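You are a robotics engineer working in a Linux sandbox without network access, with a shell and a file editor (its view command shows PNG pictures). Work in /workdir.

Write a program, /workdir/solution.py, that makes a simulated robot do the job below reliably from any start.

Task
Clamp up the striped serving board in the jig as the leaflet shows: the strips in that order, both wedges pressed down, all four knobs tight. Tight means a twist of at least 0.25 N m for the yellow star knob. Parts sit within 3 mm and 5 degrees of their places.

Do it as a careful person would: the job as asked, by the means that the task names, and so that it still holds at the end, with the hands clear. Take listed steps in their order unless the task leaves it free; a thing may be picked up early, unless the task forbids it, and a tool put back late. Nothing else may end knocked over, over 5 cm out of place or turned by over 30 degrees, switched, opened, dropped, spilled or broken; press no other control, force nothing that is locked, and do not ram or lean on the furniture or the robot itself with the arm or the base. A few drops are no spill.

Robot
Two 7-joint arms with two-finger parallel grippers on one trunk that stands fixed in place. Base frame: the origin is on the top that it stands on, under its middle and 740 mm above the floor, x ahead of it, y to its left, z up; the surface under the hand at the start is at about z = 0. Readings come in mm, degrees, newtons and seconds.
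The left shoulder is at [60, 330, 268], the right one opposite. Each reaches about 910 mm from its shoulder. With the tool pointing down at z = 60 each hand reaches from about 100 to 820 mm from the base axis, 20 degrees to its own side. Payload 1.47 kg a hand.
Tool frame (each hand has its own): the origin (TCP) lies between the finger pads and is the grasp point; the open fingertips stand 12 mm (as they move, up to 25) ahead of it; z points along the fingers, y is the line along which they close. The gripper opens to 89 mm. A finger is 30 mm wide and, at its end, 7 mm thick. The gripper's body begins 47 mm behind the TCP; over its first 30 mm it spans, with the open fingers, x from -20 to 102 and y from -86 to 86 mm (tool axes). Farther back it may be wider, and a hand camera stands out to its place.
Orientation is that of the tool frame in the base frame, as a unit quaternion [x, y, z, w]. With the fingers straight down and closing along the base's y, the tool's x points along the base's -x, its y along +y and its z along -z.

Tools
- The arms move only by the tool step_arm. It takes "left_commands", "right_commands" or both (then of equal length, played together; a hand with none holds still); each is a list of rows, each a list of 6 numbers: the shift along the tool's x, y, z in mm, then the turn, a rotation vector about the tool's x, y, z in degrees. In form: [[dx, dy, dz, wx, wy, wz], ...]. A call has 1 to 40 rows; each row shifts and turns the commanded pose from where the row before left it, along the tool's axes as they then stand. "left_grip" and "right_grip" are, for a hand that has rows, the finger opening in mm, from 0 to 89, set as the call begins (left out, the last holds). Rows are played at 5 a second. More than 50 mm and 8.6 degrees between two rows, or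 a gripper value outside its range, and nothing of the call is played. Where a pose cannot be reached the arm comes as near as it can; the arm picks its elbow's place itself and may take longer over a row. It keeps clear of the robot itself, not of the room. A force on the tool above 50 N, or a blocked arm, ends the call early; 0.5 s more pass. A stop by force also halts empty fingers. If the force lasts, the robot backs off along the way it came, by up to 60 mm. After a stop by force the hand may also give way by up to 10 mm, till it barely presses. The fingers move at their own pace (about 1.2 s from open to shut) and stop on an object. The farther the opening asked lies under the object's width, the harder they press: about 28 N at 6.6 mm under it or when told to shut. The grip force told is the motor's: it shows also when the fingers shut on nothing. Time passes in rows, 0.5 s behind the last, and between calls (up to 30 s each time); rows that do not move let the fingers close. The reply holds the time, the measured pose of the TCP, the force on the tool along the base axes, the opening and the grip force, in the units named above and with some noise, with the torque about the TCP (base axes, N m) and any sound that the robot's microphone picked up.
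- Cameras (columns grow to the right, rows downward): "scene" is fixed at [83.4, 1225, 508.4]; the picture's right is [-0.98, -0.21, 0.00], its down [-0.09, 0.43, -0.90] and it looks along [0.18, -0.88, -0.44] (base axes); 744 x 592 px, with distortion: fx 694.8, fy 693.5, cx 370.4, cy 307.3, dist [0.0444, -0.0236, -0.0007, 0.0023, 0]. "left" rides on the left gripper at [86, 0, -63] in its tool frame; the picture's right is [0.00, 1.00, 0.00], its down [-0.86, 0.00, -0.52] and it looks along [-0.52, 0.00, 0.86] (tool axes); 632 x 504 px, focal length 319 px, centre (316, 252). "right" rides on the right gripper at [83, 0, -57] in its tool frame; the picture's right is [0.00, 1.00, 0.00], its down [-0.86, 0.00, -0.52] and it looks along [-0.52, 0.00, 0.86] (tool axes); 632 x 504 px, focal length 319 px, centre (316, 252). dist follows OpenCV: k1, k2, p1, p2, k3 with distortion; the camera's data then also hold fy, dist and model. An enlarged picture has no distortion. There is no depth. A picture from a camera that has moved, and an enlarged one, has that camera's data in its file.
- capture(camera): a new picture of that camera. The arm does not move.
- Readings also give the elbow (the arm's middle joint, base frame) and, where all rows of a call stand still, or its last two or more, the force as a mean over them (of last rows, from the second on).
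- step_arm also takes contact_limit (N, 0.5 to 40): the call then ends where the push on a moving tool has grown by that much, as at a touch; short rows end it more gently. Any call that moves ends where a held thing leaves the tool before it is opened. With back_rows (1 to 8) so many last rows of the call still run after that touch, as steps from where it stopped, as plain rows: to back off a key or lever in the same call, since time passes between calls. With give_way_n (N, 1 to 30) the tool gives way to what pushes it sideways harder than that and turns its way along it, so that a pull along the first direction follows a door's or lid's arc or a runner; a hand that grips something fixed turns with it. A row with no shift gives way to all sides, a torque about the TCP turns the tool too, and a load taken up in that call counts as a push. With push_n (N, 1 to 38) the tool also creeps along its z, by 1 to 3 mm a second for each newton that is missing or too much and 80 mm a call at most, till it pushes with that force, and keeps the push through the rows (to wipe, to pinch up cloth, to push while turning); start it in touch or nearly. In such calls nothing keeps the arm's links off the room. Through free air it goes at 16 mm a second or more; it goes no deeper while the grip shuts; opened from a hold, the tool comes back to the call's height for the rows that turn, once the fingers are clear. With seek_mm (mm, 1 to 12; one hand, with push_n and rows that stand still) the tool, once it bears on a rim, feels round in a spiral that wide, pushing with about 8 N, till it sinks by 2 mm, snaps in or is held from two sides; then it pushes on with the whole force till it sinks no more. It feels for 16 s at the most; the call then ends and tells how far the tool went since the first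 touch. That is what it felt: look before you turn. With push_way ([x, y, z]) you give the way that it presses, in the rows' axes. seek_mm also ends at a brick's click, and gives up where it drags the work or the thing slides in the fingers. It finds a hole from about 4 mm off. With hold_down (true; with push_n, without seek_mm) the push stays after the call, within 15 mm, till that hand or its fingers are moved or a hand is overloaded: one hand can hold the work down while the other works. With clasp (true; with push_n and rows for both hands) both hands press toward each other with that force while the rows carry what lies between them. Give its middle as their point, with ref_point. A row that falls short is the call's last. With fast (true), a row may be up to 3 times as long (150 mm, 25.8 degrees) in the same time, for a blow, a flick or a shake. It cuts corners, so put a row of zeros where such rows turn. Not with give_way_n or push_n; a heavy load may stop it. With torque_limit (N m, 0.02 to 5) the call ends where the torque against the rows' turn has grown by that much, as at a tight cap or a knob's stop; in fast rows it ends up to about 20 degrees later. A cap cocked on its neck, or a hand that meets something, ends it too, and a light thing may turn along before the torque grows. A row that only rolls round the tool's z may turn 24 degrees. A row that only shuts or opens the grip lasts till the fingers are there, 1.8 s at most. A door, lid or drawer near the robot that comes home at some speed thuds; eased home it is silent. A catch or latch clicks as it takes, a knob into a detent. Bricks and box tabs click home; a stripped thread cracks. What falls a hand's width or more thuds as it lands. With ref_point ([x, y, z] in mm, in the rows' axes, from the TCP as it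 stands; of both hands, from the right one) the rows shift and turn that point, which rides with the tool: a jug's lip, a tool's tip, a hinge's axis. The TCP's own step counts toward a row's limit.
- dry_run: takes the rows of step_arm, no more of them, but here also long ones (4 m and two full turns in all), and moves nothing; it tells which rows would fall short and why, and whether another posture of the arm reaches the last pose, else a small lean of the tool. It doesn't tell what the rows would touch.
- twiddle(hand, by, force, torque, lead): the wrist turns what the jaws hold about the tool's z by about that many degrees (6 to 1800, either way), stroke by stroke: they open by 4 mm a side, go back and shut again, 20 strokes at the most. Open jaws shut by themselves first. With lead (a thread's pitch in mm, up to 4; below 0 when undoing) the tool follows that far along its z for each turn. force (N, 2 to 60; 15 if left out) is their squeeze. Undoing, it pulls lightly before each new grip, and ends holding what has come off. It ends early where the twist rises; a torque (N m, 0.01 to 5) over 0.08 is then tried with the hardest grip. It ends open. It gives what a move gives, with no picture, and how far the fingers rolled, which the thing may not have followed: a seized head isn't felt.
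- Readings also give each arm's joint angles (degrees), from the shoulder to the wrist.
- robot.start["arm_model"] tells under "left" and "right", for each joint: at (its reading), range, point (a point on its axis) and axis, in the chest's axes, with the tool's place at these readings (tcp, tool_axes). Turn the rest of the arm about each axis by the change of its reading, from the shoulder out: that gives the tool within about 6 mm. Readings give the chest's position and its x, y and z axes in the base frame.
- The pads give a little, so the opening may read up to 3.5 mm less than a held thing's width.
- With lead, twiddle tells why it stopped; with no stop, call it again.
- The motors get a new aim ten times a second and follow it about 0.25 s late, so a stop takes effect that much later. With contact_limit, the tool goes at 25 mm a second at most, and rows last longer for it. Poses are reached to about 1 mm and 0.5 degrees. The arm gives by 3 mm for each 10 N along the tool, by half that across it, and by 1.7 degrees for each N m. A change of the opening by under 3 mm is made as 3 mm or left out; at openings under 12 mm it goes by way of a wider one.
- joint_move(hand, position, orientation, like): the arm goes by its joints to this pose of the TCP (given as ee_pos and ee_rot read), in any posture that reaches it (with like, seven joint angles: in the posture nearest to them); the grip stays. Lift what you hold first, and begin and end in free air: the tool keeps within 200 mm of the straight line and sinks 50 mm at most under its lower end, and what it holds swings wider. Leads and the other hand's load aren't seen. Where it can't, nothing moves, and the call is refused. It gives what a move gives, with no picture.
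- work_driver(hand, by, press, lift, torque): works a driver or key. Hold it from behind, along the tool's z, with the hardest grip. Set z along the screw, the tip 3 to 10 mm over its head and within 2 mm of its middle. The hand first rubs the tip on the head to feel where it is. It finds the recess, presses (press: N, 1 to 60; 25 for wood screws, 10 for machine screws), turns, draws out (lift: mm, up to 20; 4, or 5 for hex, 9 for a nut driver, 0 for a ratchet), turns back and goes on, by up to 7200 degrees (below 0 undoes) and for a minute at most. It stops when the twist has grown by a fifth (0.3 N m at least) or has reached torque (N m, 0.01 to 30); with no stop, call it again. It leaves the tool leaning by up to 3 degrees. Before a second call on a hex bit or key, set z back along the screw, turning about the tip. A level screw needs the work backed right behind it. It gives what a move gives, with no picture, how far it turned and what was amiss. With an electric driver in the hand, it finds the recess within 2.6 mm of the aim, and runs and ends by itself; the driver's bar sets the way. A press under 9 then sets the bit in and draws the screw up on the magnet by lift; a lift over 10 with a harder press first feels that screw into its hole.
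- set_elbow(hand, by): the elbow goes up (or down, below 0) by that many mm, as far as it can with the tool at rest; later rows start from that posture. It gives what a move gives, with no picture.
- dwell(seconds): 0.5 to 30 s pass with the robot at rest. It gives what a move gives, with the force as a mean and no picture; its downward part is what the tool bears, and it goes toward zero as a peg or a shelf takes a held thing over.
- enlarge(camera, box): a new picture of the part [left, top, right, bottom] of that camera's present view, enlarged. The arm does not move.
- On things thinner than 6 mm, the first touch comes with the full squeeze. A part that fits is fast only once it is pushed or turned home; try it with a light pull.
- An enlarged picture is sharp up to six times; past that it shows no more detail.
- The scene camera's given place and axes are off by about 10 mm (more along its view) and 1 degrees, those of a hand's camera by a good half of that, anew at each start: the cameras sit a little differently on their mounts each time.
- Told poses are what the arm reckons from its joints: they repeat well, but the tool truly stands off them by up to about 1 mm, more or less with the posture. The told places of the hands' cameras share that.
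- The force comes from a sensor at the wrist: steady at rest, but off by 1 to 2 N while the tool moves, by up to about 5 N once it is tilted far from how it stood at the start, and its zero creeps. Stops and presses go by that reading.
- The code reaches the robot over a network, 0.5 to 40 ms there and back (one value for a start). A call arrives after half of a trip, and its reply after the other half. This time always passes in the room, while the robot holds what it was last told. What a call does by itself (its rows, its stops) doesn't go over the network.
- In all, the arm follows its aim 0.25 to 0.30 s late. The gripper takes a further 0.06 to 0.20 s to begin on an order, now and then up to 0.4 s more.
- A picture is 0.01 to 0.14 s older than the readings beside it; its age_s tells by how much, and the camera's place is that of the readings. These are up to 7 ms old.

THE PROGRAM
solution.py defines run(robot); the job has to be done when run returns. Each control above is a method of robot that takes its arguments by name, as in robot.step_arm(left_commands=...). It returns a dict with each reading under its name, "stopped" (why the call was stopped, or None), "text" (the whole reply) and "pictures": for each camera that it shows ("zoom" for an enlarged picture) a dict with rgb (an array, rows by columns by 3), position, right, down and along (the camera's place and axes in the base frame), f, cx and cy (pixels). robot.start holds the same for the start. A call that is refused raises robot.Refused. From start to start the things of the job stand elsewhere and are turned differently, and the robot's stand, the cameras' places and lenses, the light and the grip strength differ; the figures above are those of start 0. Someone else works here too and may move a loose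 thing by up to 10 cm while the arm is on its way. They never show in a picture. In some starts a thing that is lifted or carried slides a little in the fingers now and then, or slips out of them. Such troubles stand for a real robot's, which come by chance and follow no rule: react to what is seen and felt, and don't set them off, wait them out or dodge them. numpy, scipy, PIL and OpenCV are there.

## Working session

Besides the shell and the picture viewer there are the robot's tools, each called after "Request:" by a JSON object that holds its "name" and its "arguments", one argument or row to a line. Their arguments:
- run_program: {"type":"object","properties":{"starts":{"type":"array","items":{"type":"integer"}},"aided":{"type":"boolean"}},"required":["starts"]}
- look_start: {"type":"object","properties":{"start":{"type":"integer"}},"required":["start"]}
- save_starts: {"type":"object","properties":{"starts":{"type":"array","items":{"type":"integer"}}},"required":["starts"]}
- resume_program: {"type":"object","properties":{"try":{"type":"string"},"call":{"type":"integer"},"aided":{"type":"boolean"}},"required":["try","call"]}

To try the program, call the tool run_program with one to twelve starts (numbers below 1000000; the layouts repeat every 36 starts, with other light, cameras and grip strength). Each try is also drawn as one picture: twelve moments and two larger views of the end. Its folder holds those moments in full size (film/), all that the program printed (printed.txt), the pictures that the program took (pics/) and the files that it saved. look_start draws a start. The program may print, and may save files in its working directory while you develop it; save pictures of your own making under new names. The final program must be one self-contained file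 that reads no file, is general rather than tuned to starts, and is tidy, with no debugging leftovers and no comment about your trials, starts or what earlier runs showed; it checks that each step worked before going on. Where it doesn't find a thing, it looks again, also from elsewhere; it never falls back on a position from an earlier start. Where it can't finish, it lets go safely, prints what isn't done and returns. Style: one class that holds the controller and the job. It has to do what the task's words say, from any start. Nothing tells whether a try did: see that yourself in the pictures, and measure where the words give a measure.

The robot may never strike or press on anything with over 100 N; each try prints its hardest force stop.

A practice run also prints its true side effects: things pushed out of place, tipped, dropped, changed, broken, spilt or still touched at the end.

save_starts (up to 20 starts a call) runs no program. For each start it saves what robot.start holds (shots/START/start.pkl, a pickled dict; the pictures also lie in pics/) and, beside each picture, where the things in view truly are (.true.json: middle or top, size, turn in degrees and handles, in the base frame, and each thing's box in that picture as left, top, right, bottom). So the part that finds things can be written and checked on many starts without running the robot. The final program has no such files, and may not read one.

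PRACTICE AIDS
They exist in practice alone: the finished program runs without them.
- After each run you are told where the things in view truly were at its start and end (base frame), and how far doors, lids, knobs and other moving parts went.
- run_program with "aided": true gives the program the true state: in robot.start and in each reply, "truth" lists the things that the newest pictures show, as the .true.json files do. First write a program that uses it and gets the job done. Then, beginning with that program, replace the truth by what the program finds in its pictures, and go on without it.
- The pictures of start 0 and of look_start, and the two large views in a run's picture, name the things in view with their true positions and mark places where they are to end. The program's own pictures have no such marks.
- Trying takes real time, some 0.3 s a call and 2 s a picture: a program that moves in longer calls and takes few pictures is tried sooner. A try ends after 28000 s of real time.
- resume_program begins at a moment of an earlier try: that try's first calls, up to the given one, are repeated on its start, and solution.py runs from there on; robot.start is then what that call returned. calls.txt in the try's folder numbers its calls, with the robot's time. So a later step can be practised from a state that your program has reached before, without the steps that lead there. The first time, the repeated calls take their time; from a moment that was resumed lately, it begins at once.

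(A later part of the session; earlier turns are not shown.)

```bash
cd /workdir; ls; cat src/a_geometry.py; cat src/b_robot.py
```

```text
dev
pics
runs
shots
solution.py
src
start0
"""Clamp up a striped serving board in its jig with two arms and their hand cameras.

Lengths are in mm, angles in degrees; a pose is a 4 x 4 matrix.
"""
from itertools import product
from types import SimpleNamespace as Record

import cv2
import numpy as np
from scipy.optimize import least_squares
from scipy.spatial import ConvexHull
from scipy.spatial.transform import Rotation

HANDS = ("left", "right")
inv = np.linalg.inv
norm = np.linalg.norm


# ---------------------------------------------------------------- poses and boxes

def pose(rot, pos):
    rot = np.asarray(rot, float)
    out = np.zeros(rot.shape[:-2] + (4, 4))
    out[..., :3, :3], out[..., :3, 3], out[..., 3, 3] = rot, pos, 1
    return out


def shift(x=0.0, y=0.0, z=0.0):
    return pose(np.eye(3), (x, y, z))


def turn(x=0.0, y=0.0, z=0.0):
    return pose(Rotation.from_rotvec((x, y, z), degrees=True).as_matrix(), 0)


def twist(six):
    """The pose for a shift and a rotation vector."""
    return shift(*six[:3]) @ turn(*six[3:])


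def untwist(frame):
    return np.r_[frame[:3, 3], Rotation.from_matrix(frame[:3, :3]).as_rotvec(degrees=True)]


def moved(frame, points):
    return np.asarray(points, float) @ frame[:3, :3].T + frame[:3, 3]


def heading(frame):
    return np.degrees(np.arctan2(frame[1, 0], frame[0, 0]))


def downward(yaw=0.0, tilt=0.0):
    """Fingers down, the camera's side toward yaw; a tilt swings the fingers to that side."""
    return turn(z=yaw) @ turn(x=180) @ turn(y=tilt)


def block(x, y, z):
    """A box from its three ranges: the pose of its middle and its half sizes."""
    ranges = np.array([x, y, z], float)
    return shift(*ranges.mean(1)), np.ptp(ranges, axis=1) / 2


def post(x, y, radius, z):
    """An upright cylinder as four boxes that make an octagon."""
    middle, half = block((-radius, radius), (-0.42 * radius, 0.42 * radius), z)
    return [(shift(x, y) @ turn(z=a) @ middle, half) for a in (0, 45, 90, 135)]


def carried(frame, boxes):
    return [(frame @ middle, half) for middle, half in boxes]


def corners(box):
    return moved(box[0], np.array(list(product((-1, 1), repeat=3))) * box[1])


def clearance(frames, body, obstacles):
    """For each frame, how far the body's boxes stay from the obstacles (separating axes)."""
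    frames = np.reshape(frames, (-1, 4, 4))
    least = np.full(len(frames), 60.0)
    if not (body and obstacles):
        return least
    here, a = frames[:, None] @ np.array([b[0] for b in body]), np.array([b[1] for b in body])
    there, b = inv(np.array([o[0] for o in obstacles])), np.array([o[1] for o in obstacles])
    offset = np.einsum("oij,nbj->nboi", there[:, :3], here[..., 3])
    near = norm(np.maximum(abs(offset) - b, 0), axis=-1) - norm(a, axis=1)[:, None] < 60
    n, i, k = np.nonzero(near)
    rot, offset = there[k, :3, :3] @ here[n, i, :3, :3], offset[n, i, k]
    own, other = rot.transpose(0, 2, 1), np.broadcast_to(np.eye(3), rot.shape)
    crossed = np.cross(own[:, :, None], other[:, None]).reshape(-1, 9, 3)
    axes = np.concatenate([own, other, crossed], 1)
    gap = (abs(axes @ offset[..., None]) - abs(axes @ rot) @ a[i, :, None]
           - abs(axes) @ b[k, :, None])[..., 0]
    length = norm(axes, axis=2)
    gap = np.where(length > 0.05, gap / np.maximum(length, 0.05), -np.inf)
    np.minimum.at(least, n, gap.max(1, initial=-np.inf))
    return least


# ---------------------------------------------------------------- the robot

def fingertip(opening):
    """How far the fingertips stand ahead of the TCP; the fingers swing on 55 mm links."""
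    return np.sqrt(55 ** 2 - (opening / 2 - 9) ** 2) - 30


def finger_boxes(opening):
    tip, pad = fingertip(opening), opening / 2
    return [block((-15, 15), (side * pad, side * (pad + thick)), (tip - far, tip - near))
            for side in (-1, 1) for thick, near, far in ((8, 0, 40), (22, 40, 60))]


def hand_boxes(opening):
    knuckle = 54 + 0.36 * opening
    return finger_boxes(opening) + [
        block((-15, 15), (-knuckle, knuckle), (-72, -35)),
        block((-35, 35), (-53, 53), (-150, -47)),
        block((-60, 75), (-20, 20), (-135, -80)),
        block((66, 108), (-20, 20), (-95, -50)),
        block((-42, 42), (-42, 42), (-290, -150))]


def stand_boxes(shoulders):
    """The two arms' columns and the mast between them."""
    boxes = post(0, 0, 47, (0, 50)) + [block((-120, 50), (-26, 26), (50, 118))]
    boxes += carried(shift(z=100) @ turn(y=-18), [block((-22, 22), (-22, 22), (0, 900))])
    for x, y, z in shoulders:
        boxes += post(x, y, 64, (0, 12)) + post(x, y, 48, (12, z + 50))
    return boxes


def forward(arm, joints):
    """Tool poses, joint points and joint axes for many postures."""
    angles = np.radians(np.atleast_2d(joints) - arm.at)
    rot, pos = np.tile(np.eye(3), (len(angles), 1, 1)), np.zeros((len(angles), 3))
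    points, axes = [], []
    for point, axis, angle in zip(arm.point, arm.axis, angles.T[:, :, None, None]):
        points.append(rot @ point + pos)
        axes.append(rot @ axis)
        skew = np.cross(np.eye(3), axis)
        rot = rot @ (np.eye(3) + np.sin(angle) * skew + (1 - np.cos(angle)) * skew @ skew)
        pos = points[-1] - rot @ point
    return pose(rot, pos) @ arm.tool, np.stack(points, 1), np.stack(axes, 1)


def natural_posture(arm, goals):
    """A first guess with the elbow up, the arm facing the wrist and the hand turned as asked."""
    wrist = goals[:, :3, 3] - 247 * goals[:, :3, 2] - arm.point[0]
    joints = np.tile([0.0, -10, 0, 120, 0, 60, 0], (len(goals), 1))
    joints[:, 0] = np.degrees(np.arctan2(wrist[:, 1], wrist[:, 0])) * arm.axis[0, 2]
    tool, _, axes = forward(arm, joints)
    rest = tool[:, :3, :3].transpose(0, 2, 1) @ goals[:, :3, :3]
    roll = np.arctan2(rest[:, 1, 0] - rest[:, 0, 1], rest[:, 0, 0] + rest[:, 1, 1])
    joints[:, 6] = np.degrees(roll) * np.sign((axes[:, 6] * tool[:, :3, 2]).sum(1))
    return joints


def inverse(arm, goals, seeds=None):
    """Postures for many tool poses, and what each costs (infinite if out of reach)."""
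    goals = np.reshape(goals, (-1, 4, 4))
    joints = natural_posture(arm, goals) if seeds is None else np.zeros((len(goals), 7)) + seeds
    low, high = arm.range[:, 0] + 4, arm.range[:, 1] - 4
    for step in range(45):
        joints = np.clip(joints, low, high)
        tool, points, axes = forward(arm, joints)
        swing = Rotation.from_matrix(goals[:, :3, :3] @ tool[:, :3, :3].transpose(0, 2, 1))
        miss = np.c_[goals[:, :3, 3] - tool[:, :3, 3], 200 * swing.as_rotvec()]
        jac = np.concatenate([np.cross(axes, tool[:, None, :3, 3] - points), 200 * axes], 2)
        cramped = np.maximum(joints - high + 25, 0) + np.minimum(joints - low - 25, 0)
        wish = -np.radians(0.4 * cramped + joints * [0, 0, 0.25, 0, 0.05, 0, 0]) * (step < 36)
        rest = miss - np.einsum("njk,nj->nk", jac, wish)
        pull = np.linalg.solve(jac.transpose(0, 2, 1) @ jac + 40 * np.eye(6), rest[..., None])
        change = np.degrees(wish + (jac @ pull)[..., 0])
        joints = joints + change / np.maximum(abs(change).max(1, keepdims=True) / 20, 1)
    stretch = norm(points[:, 4] - points[:, 0], axis=1)
    cost = (((cramped / 25) ** 2).sum(1) + (joints[:, 2] / 90) ** 2 + (joints[:, 4] / 150) ** 2
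            + np.maximum(1 - abs(joints[:, 5]) / 20, 0) + np.maximum(stretch - 600, 0) / 30)
    good = (norm(miss, axis=1) < 1) & (stretch < 642) & (points[:, 3, 2] > 200)
    return np.clip(joints, low, high), np.where(good, cost, np.inf)
```

```bash
cd /workdir; cat dev/xlib.py; cat dev/tab.py; cat dev/mont.py; ls runs runs/008_start4; tail -60 solution.py
```

```text
import numpy as np, pickle, time
from scipy.spatial.transform import Rotation as Rot
def down(yaw, tilt=0):
    """tool x heading = yaw (deg), z down; tilt>0 swings the fingers toward tool +x (camera looks straight down at 31)"""
    c,s=np.cos(np.radians(yaw)),np.sin(np.radians(yaw))
    R=np.array([[c,s,0],[s,-c,0],[0,0,-1.]]).T
    return R@Rot.from_euler('y',tilt,degrees=True).as_matrix()
class X:
    def __init__(s,robot):
        s.r=robot; s.last=robot.start; s.n=0; s.log=[]
    def pose(s,h):
        return np.array(s.last[h+'_ee_pos']), Rot.from_quat(s.last[h+'_ee_rot']).as_matrix()
    def call(s,name,**k):
        t=time.time()
        r=getattr(s.r,name)(**k)
        if 'left_ee_pos' in r: s.last=r
        s.dt=time.time()-t
        return r
    def rows(s,h,p,R,step=45,ang=8):
        p0,R0=s.pose(h)
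        rv=Rot.from_matrix(R0.T@R).as_rotvec(degrees=True)
        n=max(1,int(np.ceil(max(np.linalg.norm(p-p0)/step,np.linalg.norm(rv)/ang))))
        rows=[];Rc=R0
        for i in range(n):
            rows.append([*map(float,Rc.T@(p-p0)/n),*map(float,rv/n)])
            Rc=Rc@Rot.from_rotvec(rv/n,degrees=True).as_matrix()
        return rows
    def go(s,h,p,R,step=45,ang=8,hold=2,grip=None,**k):
        p=np.array(p,float)
        rows=s.rows(h,p,R,step,ang)+[[0]*6]*hold
        if grip is not None:k[h+'_grip']=grip
        while rows:
            r=s.call('step_arm',**{h+'_commands':rows[:40]},**k); rows=rows[40:]
            if r['stopped']:break
        q,Q=s.pose(h)
        print('go',h,np.round(p,1),'err',np.round(q-p,1),np.round(Rot.from_matrix(Q@R.T).as_rotvec(degrees=True),2),'stop',r['stopped'],'t',r['time_s'],'q',r[h+'_joint angles'],'F',r[h+'_contact_force'],'T',r[h+'_torque'],'o',r[h+'_opening'],r[h+'_grasp_force'],'dt %.1f'%s.dt)
        return r
    def shot(s,h,tag,box=None):
        r=s.call('capture',camera=h) if box is None else s.call('enlarge',camera=h,box=box)
        pic=dict(r['pictures'][h if box is None else 'zoom'])
        if h!='scene':
            p,R=s.pose(h)
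            print('  shot',tag,'mount',np.round(R.T@(pic['position']-p),1),np.round(R.T@pic['along'],4),np.round(R.T@pic['right'],4),'dt %.1f'%s.dt)
            pic['tcp']=p;pic['R']=R;pic['hand']=h;pic['q']=s.last[h+'_joint angles']
        pic['truth']=r.get('truth')
        pickle.dump(pic,open(f'v_{tag}.pkl','wb'))
        return pic
    def look(s,h,tag,target,yaw,dist,tilt=31.1):
        R=down(yaw,tilt)
        cam=np.array(target,float)-dist*(R@np.array([-.517,0,.856]))
        s.go(h,cam-R@np.array([86,0,-63.]),R)
        return s.shot(h,tag)
import json,pickle,sys,numpy as np
for s in range(36):
    th={}
    for c in ['scene','left','right']:
        for t in json.load(open(f'shots/{s}/pics/000_{c}.true.json'))['things']:
            th[(t['name'],tuple(t['centre']))]=t
    d=pickle.load(open(f'shots/{s}/start.pkl','rb'))
    print('==',s,'cam',d['pictures']['scene']['position'],'L',d['left_ee_pos'],'R',d['right_ee_pos'],'chest',d['chest position'])
    short={'clamping jig':'JIG','cherry strip':'ch','narrow maple strip':'nm','walnut strip':'wa','wide maple strip':'wm','pressure bar':'PB','wedge':'W','oak clamping bar':'OAK','yellow star knob':'K'}
    print('  ',' '.join(f"{short.get(t['name'],t['name'])}({t['centre'][0]:.0f},{t['centre'][1]:.0f},{t['yaw']:.0f}{'' if t['tilt']==0 else ',t%d'%t['tilt']})" for t in sorted(th.values(),key=lambda t:(t['name'] in('wedge','yellow star knob'),t['name']=='wedge',t['centre'][1]))))
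import sys,pickle
from PIL import Image, ImageDraw
def mont(files,out,cols=3,scale=1.0):
    ims=[]
    for f in files:
        im=Image.fromarray(pickle.load(open(f,'rb'))['rgb']) if f.endswith('.pkl') else Image.open(f).convert('RGB')
        im=im.resize((int(632*scale),int(504*scale)),Image.LANCZOS)
        ImageDraw.Draw(im).text((4,4),f.split('/')[-1],fill=(255,0,255)); ims.append(im)
    w,h=ims[0].size
    W=Image.new('RGB',(w*min(cols,len(ims)),h*((len(ims)+cols-1)//cols)))
    for i,im in enumerate(ims): W.paste(im,((i%cols)*w,(i//cols)*h))
    W.save(out,quality=92)
if __name__=='__main__': mont(sys.argv[4:],sys.argv[1],int(sys.argv[2]),float(sys.argv[3]))
runs:
002_start1
004_start0
005_start0
006_start0
007_start0
008_start11
008_start13
008_start15
008_start16
008_start24
008_start27
008_start32
008_start34
008_start4
008_start6

runs/008_start4:
calls.txt
film
film.png
pics
printed.txt
solution.py
views.pkl


def inverse(arm, goals, seeds=None):
    """Postures for many tool poses, and what each costs (infinite if out of reach)."""
    goals = np.reshape(goals, (-1, 4, 4))
    joints = natural_posture(arm, goals) if seeds is None else np.zeros((len(goals), 7)) + seeds
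    low, high = arm.range[:, 0] + 4, arm.range[:, 1] - 4
    for step in range(45):
        joints = np.clip(joints, low, high)
        tool, points, axes = forward(arm, joints)
        swing = Rotation.from_matrix(goals[:, :3, :3] @ tool[:, :3, :3].transpose(0, 2, 1))
        miss = np.c_[goals[:, :3, 3] - tool[:, :3, 3], 200 * swing.as_rotvec()]
        jac = np.concatenate([np.cross(axes, tool[:, None, :3, 3] - points), 200 * axes], 2)
        cramped = np.maximum(joints - high + 25, 0) + np.minimum(joints - low - 25, 0)
        wish = -np.radians(0.4 * cramped + joints * [0, 0, 0.25, 0, 0.05, 0, 0]) * (step < 36)
        rest = miss - np.einsum("njk,nj->nk", jac, wish)
        pull = np.linalg.solve(jac.transpose(0, 2, 1) @ jac + 40 * np.eye(6), rest[..., None])
        change = np.degrees(wish + (jac @ pull)[..., 0])
        joints = joints + change / np.maximum(abs(change).max(1, keepdims=True) / 20, 1)
    stretch = norm(points[:, 4] - points[:, 0], axis=1)
    cost = (((cramped / 25) ** 2).sum(1) + (joints[:, 2] / 90) ** 2 + (joints[:, 4] / 150) ** 2
            + np.maximum(1 - abs(joints[:, 5]) / 20, 0) + np.maximum(stretch - 600, 0) / 30)
    good = (norm(miss, axis=1) < 1) & (stretch < 642) & (points[:, 3, 2] > 200)
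    return np.clip(joints, low, high), np.where(good, cost, np.inf)


import pickle
def run(robot):
    S=robot.start; last=[S]
    arms={}
    for h in HANDS:
        m=S['arm_model'][h];c=pose(np.array(S['chest axes']).T,S['chest position'])
        arms[h]=Record(at=np.array(m['at']),range=np.array(m['range']),point=moved(c,m['point']),axis=np.array(m['axis'])@c[:3,:3].T,tool=c@pose(np.array(m['tool_axes']).T,m['tcp']))
    def tool(h): return pose(Rotation.from_quat(last[0][h+'_ee_rot']).as_matrix(),last[0][h+'_ee_pos'])
    M=pose(np.array([[0,1,0],[-.856,0,-.517],[-.517,0,.856]]).T,(86,0,-63))
    views=[]
    def jm(h,T):
        q,c=inverse(arms[h],T)
        if not np.isfinite(c[0]): print('noik',h,T[:3,3]);return False
        try:
            last[0]=robot.joint_move(hand=h,position=T[:3,3].tolist(),orientation=Rotation.from_matrix(T[:3,:3]).as_quat().tolist(),like=q[0].tolist())
            print(h,np.round(T[:3,3]),np.round(q[0]),last[0][h+'_joint angles'],c.round(2),last[0]['stopped']);return True
        except robot.Refused as e: print('refused',h,np.round(T[:3,3]),e);return False
    def look(h,tag,tgt,yaw,tilt,dist):
        T=downward(yaw,tilt); T[:3,3]=np.array(tgt)-(T@M@shift(z=dist))[:3,3]
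        if not jm(h,T): return
        r=robot.capture(camera=h); p=r['pictures'][h]
        views.append(dict(tag=tag,hand=h,tool=tool(h),pic=p,opening=last[0][h+'_opening'],truth=r.get('truth')))
    jig=[t for t in S['truth'] if t['name']=='clamping jig'][0]['centre']; jig[2]=40
    park={h:shift(293,s*563,400)@downward(s*45) for h,s in zip(HANDS,(1,-1))}
    jm('right',park['right'])
    for h,s in zip(HANDS,(1,-1)):
        look(h,'s',(330,s*500,0),0,25,480)
        look(h,'s',(330,s*150,0),0,25,480)
        az=np.degrees(np.arctan2(jig[1]-s*330,jig[0]-60))
        for dy,ti,d in((0,31,330),(90,25,330),(-90,25,330),(s*140,0,330)):
            look(h,'j',jig,az+dy,ti,d)
        look(h,'n',(130,s*120,0),-s*40,20,300)
        jm(h,park[h])
    pickle.dump(views,open('views.pkl','wb'))
```

```bash
cd /workdir; cat > dev/mv.py <<'EOF'
import sys,pickle
from PIL import Image, ImageDraw
def mv(f,out,cols=3,scale=1.0,idx=None):
    V=pickle.load(open(f,'rb'))
    idx=idx or range(len(V))
    ims=[]
    for i in idx:
        v=V[i]
        im=Image.fromarray(v['pic']['rgb']).resize((int(632*scale),int(504*scale)),Image.LANCZOS)
        ImageDraw.Draw(im).text((4,4),f"{i} {v['tag']} {v['hand']}",fill=(255,0,255)); ims.append(im)
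    w,h=ims[0].size
    W=Image.new('RGB',(w*min(cols,len(ims)),h*((len(ims)+cols-1)//cols)))
    for i,im in enumerate(ims): W.paste(im,((i%cols)*w,(i//cols)*h))
    W.save(out,quality=92)
if __name__=='__main__': mv(sys.argv[1],sys.argv[2],int(sys.argv[3]),float(sys.argv[4]),[int(a) for a in sys.argv[5:]])
EOF
python dev/mv.py runs/008_start4/views.pkl /tmp/m.jpg 3 0.9; python dev/tab.py | grep -v '^==' | head -40
```

```text
   OAK(449,-289,-112) OAK(347,-175,89) PB(389,-115,5) ch(412,-58,-2) nm(416,10,-1) JIG(387,200,-90) wa(483,406,0) nm(357,449,0) ch(368,503,4) wm(432,579,-9) wa(274,700,-20) K(215,-39,39) K(140,117,166) K(212,339,-106) W(104,-1,-24,t82) W(163,21,20,t82)
   ch(353,-442,173) OAK(365,-373,-88) OAK(359,-314,-95) PB(326,-237,1) nm(370,-163,-7) JIG(427,17,-176) wa(456,228,12) nm(433,293,-1) ch(375,348,-2) wm(335,425,-5) wa(416,493,-3) K(209,119,108) K(217,180,178) K(232,251,-20) W(143,-201,47,t82) W(163,46,-48,t82)
   OAK(472,-342,-71) OAK(437,-228,84) PB(395,-158,175) ch(370,-110,0) nm(451,-47,-6) JIG(387,150,-90) wa(366,346,-1) nm(388,399,-3) ch(356,461,0) wm(243,527,-7) wa(479,631,-180) K(140,-114,170) K(103,100,-171) K(101,194,160) W(263,-247,178,t82) W(196,-122,52,t82)
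   OAK(316,-318,-79) OAK(432,-217,-87) PB(356,-159,-6) ch(400,-91,5) nm(398,-32,5) JIG(387,150,-90) wa(342,350,2) nm(273,389,178) ch(345,452,3) wm(446,524,8) wa(371,600,177) K(157,119,-130) K(56,154,51) K(160,310,22) W(115,-160,-139,t82) W(184,214,-54,t82)
   OAK(392,-249,-91) OAK(398,-149,-87) PB(342,-71,10) ch(430,-6,-1) nm(370,40,0) JIG(426,217,-9) wa(469,422,10) nm(285,486,-1) ch(215,582,175) wm(401,653,1) wa(414,702,-177) K(186,244,-121) K(169,349,59) K(273,411,-127) W(133,47,112,t82) W(87,180,-135,t82)
   OAK(458,-269,-93) OAK(473,-181,-87) PB(393,-118,4) ch(385,-58,5) nm(380,8,-10) serving board leaflet(712,196,-89) JIG(433,197,173) wa(406,380,-7) nm(476,432,1) ch(360,474,2) wm(375,565,0) wa(305,678,-155) K(163,268,94) K(179,342,-165) K(189,453,-12) W(216,-32,-17,t82)
   OAK(366,-686,-91) OAK(291,-568,-102) PB(523,-452,-177) ch(327,-405,0) nm(399,-353,8) JIG(387,-150,-90) wa(398,51,5) nm(384,127,-4) wa(123,134,97) wm(429,188,0) ch(446,321,-162) K(53,-248,-162) K(176,-62,139) K(213,73,-93) W(139,-204,56,t82) W(215,-162,0,t82)
   OAK(364,-272,106) OAK(326,-178,-86) PB(402,-124,1) ch(356,-58,3) nm(370,-10,0) JIG(435,141,178) wa(400,407,-2) nm(388,454,-2) ch(365,503,-3) wm(344,562,-5) wa(236,670,22) K(224,295,-50) K(438,343,20) K(187,452,-128) W(128,229,-152,t82) W(325,349,-114,t82)
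   OAK(397,-358,36) OAK(346,-213,-89) PB(355,-159,4) ch(436,-109,178) nm(370,-60,0) JIG(438,166,-94) nm(400,379,-5) wa(439,456,176) wm(370,526,-2) wa(365,586,-1) ch(367,646,-170) K(153,207,120) K(193,278,-26) K(269,449,-146) W(228,-46,-45,t82) W(233,130,78,t82)
   ch(255,-588,172) OAK(195,-505,-79) OAK(447,-410,-90) PB(328,-342,-176) nm(417,-265,-3) JIG(387,-50,-90) wa(358,160,-1) nm(343,205,3) ch(329,256,4) wm(346,321,-5) wa(490,446,-150) K(177,50,21) K(77,61,70) K(165,141,128) W(110,-192,61,t82) W(153,-63,-102,t82)
   OAK(483,-458,-109) OAK(321,-325,-89) PB(383,-266,2) ch(348,-207,1) nm(385,-152,-5) JIG(387,50,-90) wa(458,232,2) nm(507,314,-168) wm(392,392,-6) wa(320,468,171) ch(318,577,5) K(77,66,-99) K(131,221,-62) K(256,267,-62) W(130,-42,115,t82) W(172,127,168,t82)
   OAK(376,-539,-142) OAK(372,-399,-89) PB(408,-342,2) ch(364,-301,0) nm(377,-255,-4) JIG(417,-13,-171) wa(432,191,-14) nm(98,218,5) ch(370,260,0) wm(462,311,3) wa(207,438,-163) K(178,-324,165) K(441,-196,-85) K(162,50,-38) K(202,138,-150) W(107,-131,98,t82)
   OAK(444,-364,46) OAK(391,-224,-92) PB(380,-164,7) ch(365,-104,1) nm(448,-56,3) JIG(387,150,-90) wa(333,336,4) nm(294,384,177) ch(370,460,0) wm(373,526,-7) wa(404,654,179) K(214,162,-98) K(101,199,-60) K(180,241,-96) W(186,-159,-34,t82) W(153,-32,21,t82)
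   PB(515,-623,4) OAK(370,-533,-93) OAK(313,-458,-83) ch(300,-398,-1) nm(405,-334,-5) JIG(412,-157,176) wa(133,77,-89) nm(378,91,-171) ch(370,160,0) wa(376,283,-3) wm(251,347,9) K(194,25,74) K(198,146,-57) K(395,222,14) W(73,-175,-77,t82) W(77,-94,55,t82)
   OAK(398,-547,-142) OAK(375,-404,-90) PB(412,-358,1) ch(362,-306,1) nm(397,-240,-3) JIG(430,-75,-179) wa(358,139,0) nm(492,191,0) ch(383,259,2) wm(347,309,1) wa(386,386,-168) K(210,-71,172) K(205,5,-112) K(115,237,-171) W(84,-156,63,t82) W(139,54,-150,t82)
   OAK(370,-675,-90) OAK(429,-621,-94) PB(361,-570,1) ch(358,-516,2) nm(446,-463,-2) JIG(387,-250,-90) wa(361,-60,-6) nm(372,-12,1) ch(352,55,-3) wm(382,125,-3) wa(465,238,-154) K(144,-517,155) K(197,-219,-139) K(101,-24,-127) W(466,-766,-92,t82) W(95,-100,-117,t82)
   OAK(408,-428,-95) OAK(395,-331,-89) PB(328,-265,-174) ch(346,-206,1) nm(485,-156,0) JIG(387,50,-90) nm(214,228,86) wa(372,258,0) ch(371,322,6) wm(434,434,0) wa(524,541,169) K(207,20,-174) K(153,80,123) K(60,204,34) W(598,-225,96) W(169,-180,20,t82)
   OAK(296,-415,112) OAK(378,-308,-90) PB(395,-246,0) ch(263,-199,0) nm(413,-129,-1) JIG(387,50,-90) wa(425,243,-5) nm(388,305,1) ch(435,346,-2) wm(368,459,25) wa(408,562,-178) K(116,22,-78) K(72,165,120) K(189,289,-39) W(200,-277,136,t82) W(150,-83,-27,t82)
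   OAK(331,-568,-85) OAK(228,-427,91) PB(365,-359,3) ch(390,-302,0) nm(375,-225,-1) JIG(387,-50,-90) wa(348,142,-3) nm(370,182,179) ch(341,246,6) wm(283,312,-2) wa(329,413,174) K(187,-363,53) K(152,-79,-2) K(194,41,-40) W(25,-125,38,t82) W(118,34,-22,t82)
   OAK(317,-484,-83) OAK(507,-354,-109) PB(441,-262,3) ch(358,-199,2) nm(317,-152,-1) JIG(387,50,-90) wa(349,230,0) nm(356,296,-3) ch(370,351,-4) wm(309,409,0) wa(480,517,-6) K(203,78,-105) K(120,137,16) K(188,311,-131) W(146,-263,107,t82) W(140,192,-100,t82)
   OAK(268,-225,79) OAK(312,-125,-95) PB(418,-63,1) ch(351,-12,2) nm(451,71,4) JIG(429,248,-8) wa(379,456,4) nm(427,552,-6) ch(405,624,-179) wa(263,685,8) wm(429,779,-176) K(191,284,-175) K(178,440,57) K(126,521,61) W(166,-2,126,t82) W(206,362,-123,t82)
   OAK(408,-276,-134) OAK(382,-101,-90) PB(370,-60,0) ch(377,-8,3) nm(370,40,0) wedge stand(210,125,-90) JIG(387,250,-90) wa(373,445,6) nm(151,506,105) ch(392,513,4) wm(402,605,2) wa(460,735,-40) K(206,15,111) K(215,244,116) W(410,72,-95,t82) W(144,256,2,t82)
   OAK(370,-476,101) OAK(374,-333,-98) PB(478,-262,6) ch(370,-210,0) nm(417,-166,-2) JIG(387,50,-90) wa(365,263,0) nm(370,305,0) ch(388,349,-4) wm(252,442,-8) wa(428,551,24) K(205,-170,52) K(109,155,91) K(193,339,121) W(114,-109,-49,t82) W(190,98,-169,t82)
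   OAK(387,-426,-106) OAK(361,-317,-93) PB(351,-256,1) ch(372,-207,-4) nm(391,-156,-4) JIG(448,11,0) wa(403,188,-5) nm(455,247,2) ch(418,351,3) wm(342,428,-6) wa(436,550,-172) K(143,-96,-79) K(230,43,-29) K(224,190,-26) W(112,26,-93,t82) W(135,115,-90,t82)
   OAK(275,-538,-93) OAK(424,-418,85) PB(370,-360,0) ch(428,-312,-5) nm(370,-260,0) JIG(435,-59,78) wa(375,149,-2) nm(434,224,-4) ch(421,280,-2) wm(348,335,-3) wa(384,451,145) K(194,-81,-115) K(124,-56,37) K(86,195,-136) W(202,-342,169,t82) W(139,-238,123)
   OAK(447,-438,-65) OAK(391,-320,-86) PB(366,-268,1) ch(370,-210,0) nm(407,-159,5) JIG(450,2,1) nm(439,217,-6) wa(374,263,1) ch(409,364,0) wm(370,415,0) wa(348,566,-129) K(84,0,120) K(105,121,-59) K(210,181,-127) W(111,-173,155,t82) W(232,61,25,t82)
   OAK(482,-318,94) OAK(370,-215,-90) PB(302,-165,-5) ch(370,-110,0) nm(325,-64,3) JIG(387,150,-90) wa(389,370,1) nm(370,405,0) ch(460,463,171) wm(511,545,0) wa(256,629,15) K(118,25,-15) K(209,273,15) K(247,492,19) W(134,114,40,t82) W(105,210,150,t82)
   nm(274,-277,-7) OAK(368,-179,-89) OAK(355,-123,-87) ch(152,-84,75) PB(351,-70,2) JIG(440,232,90) wa(414,483,19) ch(370,560,0) wm(398,607,-1) nm(424,659,-4) wa(418,750,-165) K(125,84,-23) K(212,369,-123) K(150,403,-98) W(370,-5,-143,t82) W(234,248,72,t82)
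   OAK(406,-566,-104) OAK(439,-415,-96) PB(396,-338,0) ch(428,-297,180) nm(377,-227,-2) JIG(426,-32,-163) wa(347,168,2) nm(370,205,0) ch(318,259,2) wm(366,314,0) wa(307,384,-176) K(119,-41,105) K(174,92,40) K(108,192,178) W(192,16,153,t82) W(80,81,120,t82)
   OAK(370,-475,-90) OAK(408,-427,-90) PB(395,-375,-3) ch(341,-315,-7) nm(390,-233,3) JIG(387,-50,-90) wa(342,155,-2) nm(314,202,176) ch(370,260,0) wm(355,308,2) wa(411,397,7) K(75,-67,33) K(136,47,8) K(88,125,30) W(435,-542,58,t82) W(190,-76,166,t82)
   OAK(406,-546,76) OAK(450,-422,-89) PB(404,-365,6) ch(386,-312,1) nm(378,-243,9) JIG(387,-50,-90) wa(406,135,-3) nm(302,192,-4) ch(387,255,6) wa(370,370,0) wm(313,468,154) K(205,-5,-98) K(133,144,26) K(184,335,-50) W(205,-317,144,t82) W(207,-74,38,t82)
   OAK(344,-515,-65) OAK(291,-409,-92) PB(351,-350,0) ch(376,-297,-4) nm(339,-250,-178) JIG(387,-50,-90) wa(349,149,-3) nm(338,208,-1) ch(375,254,4) wm(368,310,-1) wa(401,414,24) K(192,-30,-126) K(145,199,-135) K(202,316,-47) W(129,-235,91,t82) W(139,-114,122,t82)
   PB(339,-519,-168) OAK(271,-429,-91) OAK(392,-360,-89) ch(421,-281,166) nm(332,-205,-3) JIG(319,-17,89) wa(95,75,81) nm(121,230,-2) ch(305,316,-2) wm(326,369,-1) wa(347,480,-172) K(225,-329,152) K(169,178,71) K(407,262,-175) W(81,-132,-46,t82) W(335,254,6,t82)
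   PB(358,-359,1) ch(389,-317,0) nm(409,-271,-3) JIG(421,-47,73) serving board leaflet(711,-38,-91) wa(370,155,0) nm(275,202,-180) ch(421,246,-2) wm(353,312,0) wa(384,402,6) K(121,-226,168) K(155,25,98) K(218,33,15) K(64,69,93) W(199,-339,4,t82) W(146,-107,-156,t82)
   OAK(342,-223,111) OAK(385,-106,-88) PB(394,-5,-6) nm(370,40,0) ch(385,94,-7) JIG(437,297,177) wa(391,460,-1) nm(374,498,1) ch(306,558,-2) wm(334,613,4) wa(489,667,178) K(174,263,150) K(178,422,149) K(148,500,-90) W(128,76,-97,t82) W(53,132,69,t82)
   OAK(274,-524,-75) OAK(411,-428,-88) PB(315,-357,-6) ch(289,-298,-2) nm(373,-240,-3) JIG(387,-50,-90) wa(355,144,1) nm(349,202,-2) ch(410,257,-178) wa(512,327,177) wm(448,496,-18) K(104,-48,30) K(134,35,154) K(106,135,65) W(85,-125,114,t82) W(212,-44,5,t82)
```

View /tmp/m.jpg

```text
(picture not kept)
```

View /workdir/start0/pics/000_scene.png

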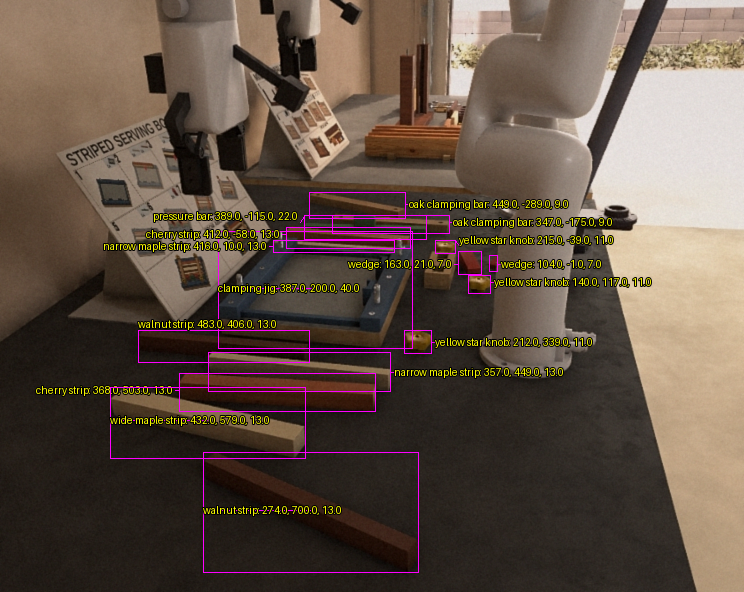

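```bash
cd /workdir; cat > /tmp/a.py <<'EOF'
import pickle,glob
from PIL import Image, ImageDraw
ims=[]
for s in (6,11,13,15,16,24,27,32,34):
    V=pickle.load(open(f'runs/008_start{s}/views.pkl','rb'))
    S=[v for v in V if v['tag']=='s']
    v=S[3] if s in(6,15,13,24,11) else S[1]
    im=Image.fromarray(v['pic']['rgb']); ImageDraw.Draw(im).text((4,4),f"{s}",fill=(255,0,255)); ims.append(im)
W=Image.new('RGB',(632*3,504*3))
for i,im in enumerate(ims): W.paste(im,((i%3)*632,(i//3)*504))
W.save('/tmp/m.jpg',quality=92)
V=pickle.load(open(f'runs/008_start4/views.pkl','rb'))
for t in V[1]['truth'][:20]: print(t)
EOF
python /tmp/a.py
```

```text
{'name': 'clamping jig', 'centre': [426.0, 217.0, 40.0], 'size': [300.0, 246.0, 79.0], 'yaw': -9.0, 'tilt': 0, 'foot_top_z': [0.0, 79.0]}
{'name': 'cherry strip', 'centre': [215.0, 582.0, 13.0], 'size': [250.0, 24.0, 25.0], 'yaw': 175.0, 'tilt': 0, 'foot_top_z': [0.0, 25.0]}
{'name': 'narrow maple strip', 'centre': [370.0, 40.0, 13.0], 'size': [250.0, 14.0, 25.0], 'yaw': 0.0, 'tilt': 0, 'foot_top_z': [0.0, 25.0]}
{'name': 'walnut strip', 'centre': [469.0, 422.0, 13.0], 'size': [250.0, 18.0, 25.0], 'yaw': 10.0, 'tilt': 0, 'foot_top_z': [0.0, 25.0]}
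{'name': 'wide maple strip', 'centre': [401.0, 653.0, 13.0], 'size': [250.0, 28.0, 25.0], 'yaw': 1.0, 'tilt': 0, 'foot_top_z': [0.0, 25.0]}
{'name': 'walnut strip', 'centre': [414.0, 702.0, 13.0], 'size': [250.0, 18.0, 25.0], 'yaw': -177.0, 'tilt': 0, 'foot_top_z': [0.0, 25.0]}
{'name': 'narrow maple strip', 'centre': [285.0, 486.0, 13.0], 'size': [250.0, 14.0, 25.0], 'yaw': -1.0, 'tilt': 0, 'foot_top_z': [0.0, 25.0]}
{'name': 'cherry strip', 'centre': [430.0, -6.0, 13.0], 'size': [250.0, 24.0, 25.0], 'yaw': -1.0, 'tilt': 0, 'foot_top_z': [0.0, 25.0]}
{'name': 'pressure bar', 'centre': [342.0, -71.0, 22.0], 'size': [250.0, 20.0, 44.0], 'yaw': 10.0, 'tilt': 0, 'foot_top_z': [0.0, 44.0]}
{'name': 'wedge', 'centre': [133.0, 47.0, 7.0], 'size': [24.0, 23.0, 60.0], 'yaw': 112.0, 'tilt': 82, 'foot_top_z': [-8.0, 22.0]}
{'name': 'oak clamping bar', 'centre': [398.0, -149.0, 9.0], 'size': [28.0, 248.0, 18.0], 'yaw': -87.0, 'tilt': 0, 'foot_top_z': [0.0, 18.0]}
{'name': 'wedge', 'centre': [87.0, 180.0, 7.0], 'size': [24.0, 23.0, 60.0], 'yaw': -135.0, 'tilt': 82, 'foot_top_z': [-8.0, 22.0]}
{'name': 'oak clamping bar', 'centre': [392.0, -249.0, 9.0], 'size': [28.0, 248.0, 18.0], 'yaw': -91.0, 'tilt': 0, 'foot_top_z': [0.0, 18.0]}
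{'name': 'yellow star knob', 'centre': [186.0, 244.0, 11.0], 'size': [38.0, 36.0, 22.0], 'yaw': -121.0, 'tilt': 0, 'foot_top_z': [0.0, 22.0]}
{'name': 'yellow star knob', 'centre': [273.0, 411.0, 11.0], 'size': [38.0, 36.0, 22.0], 'yaw': -127.0, 'tilt': 0, 'foot_top_z': [0.0, 22.0]}
{'name': 'yellow star knob', 'centre': [51.0, 109.0, 11.0], 'size': [38.0, 36.0, 22.0], 'yaw': 16.0, 'tilt': 0, 'foot_top_z': [0.0, 22.0]}
```

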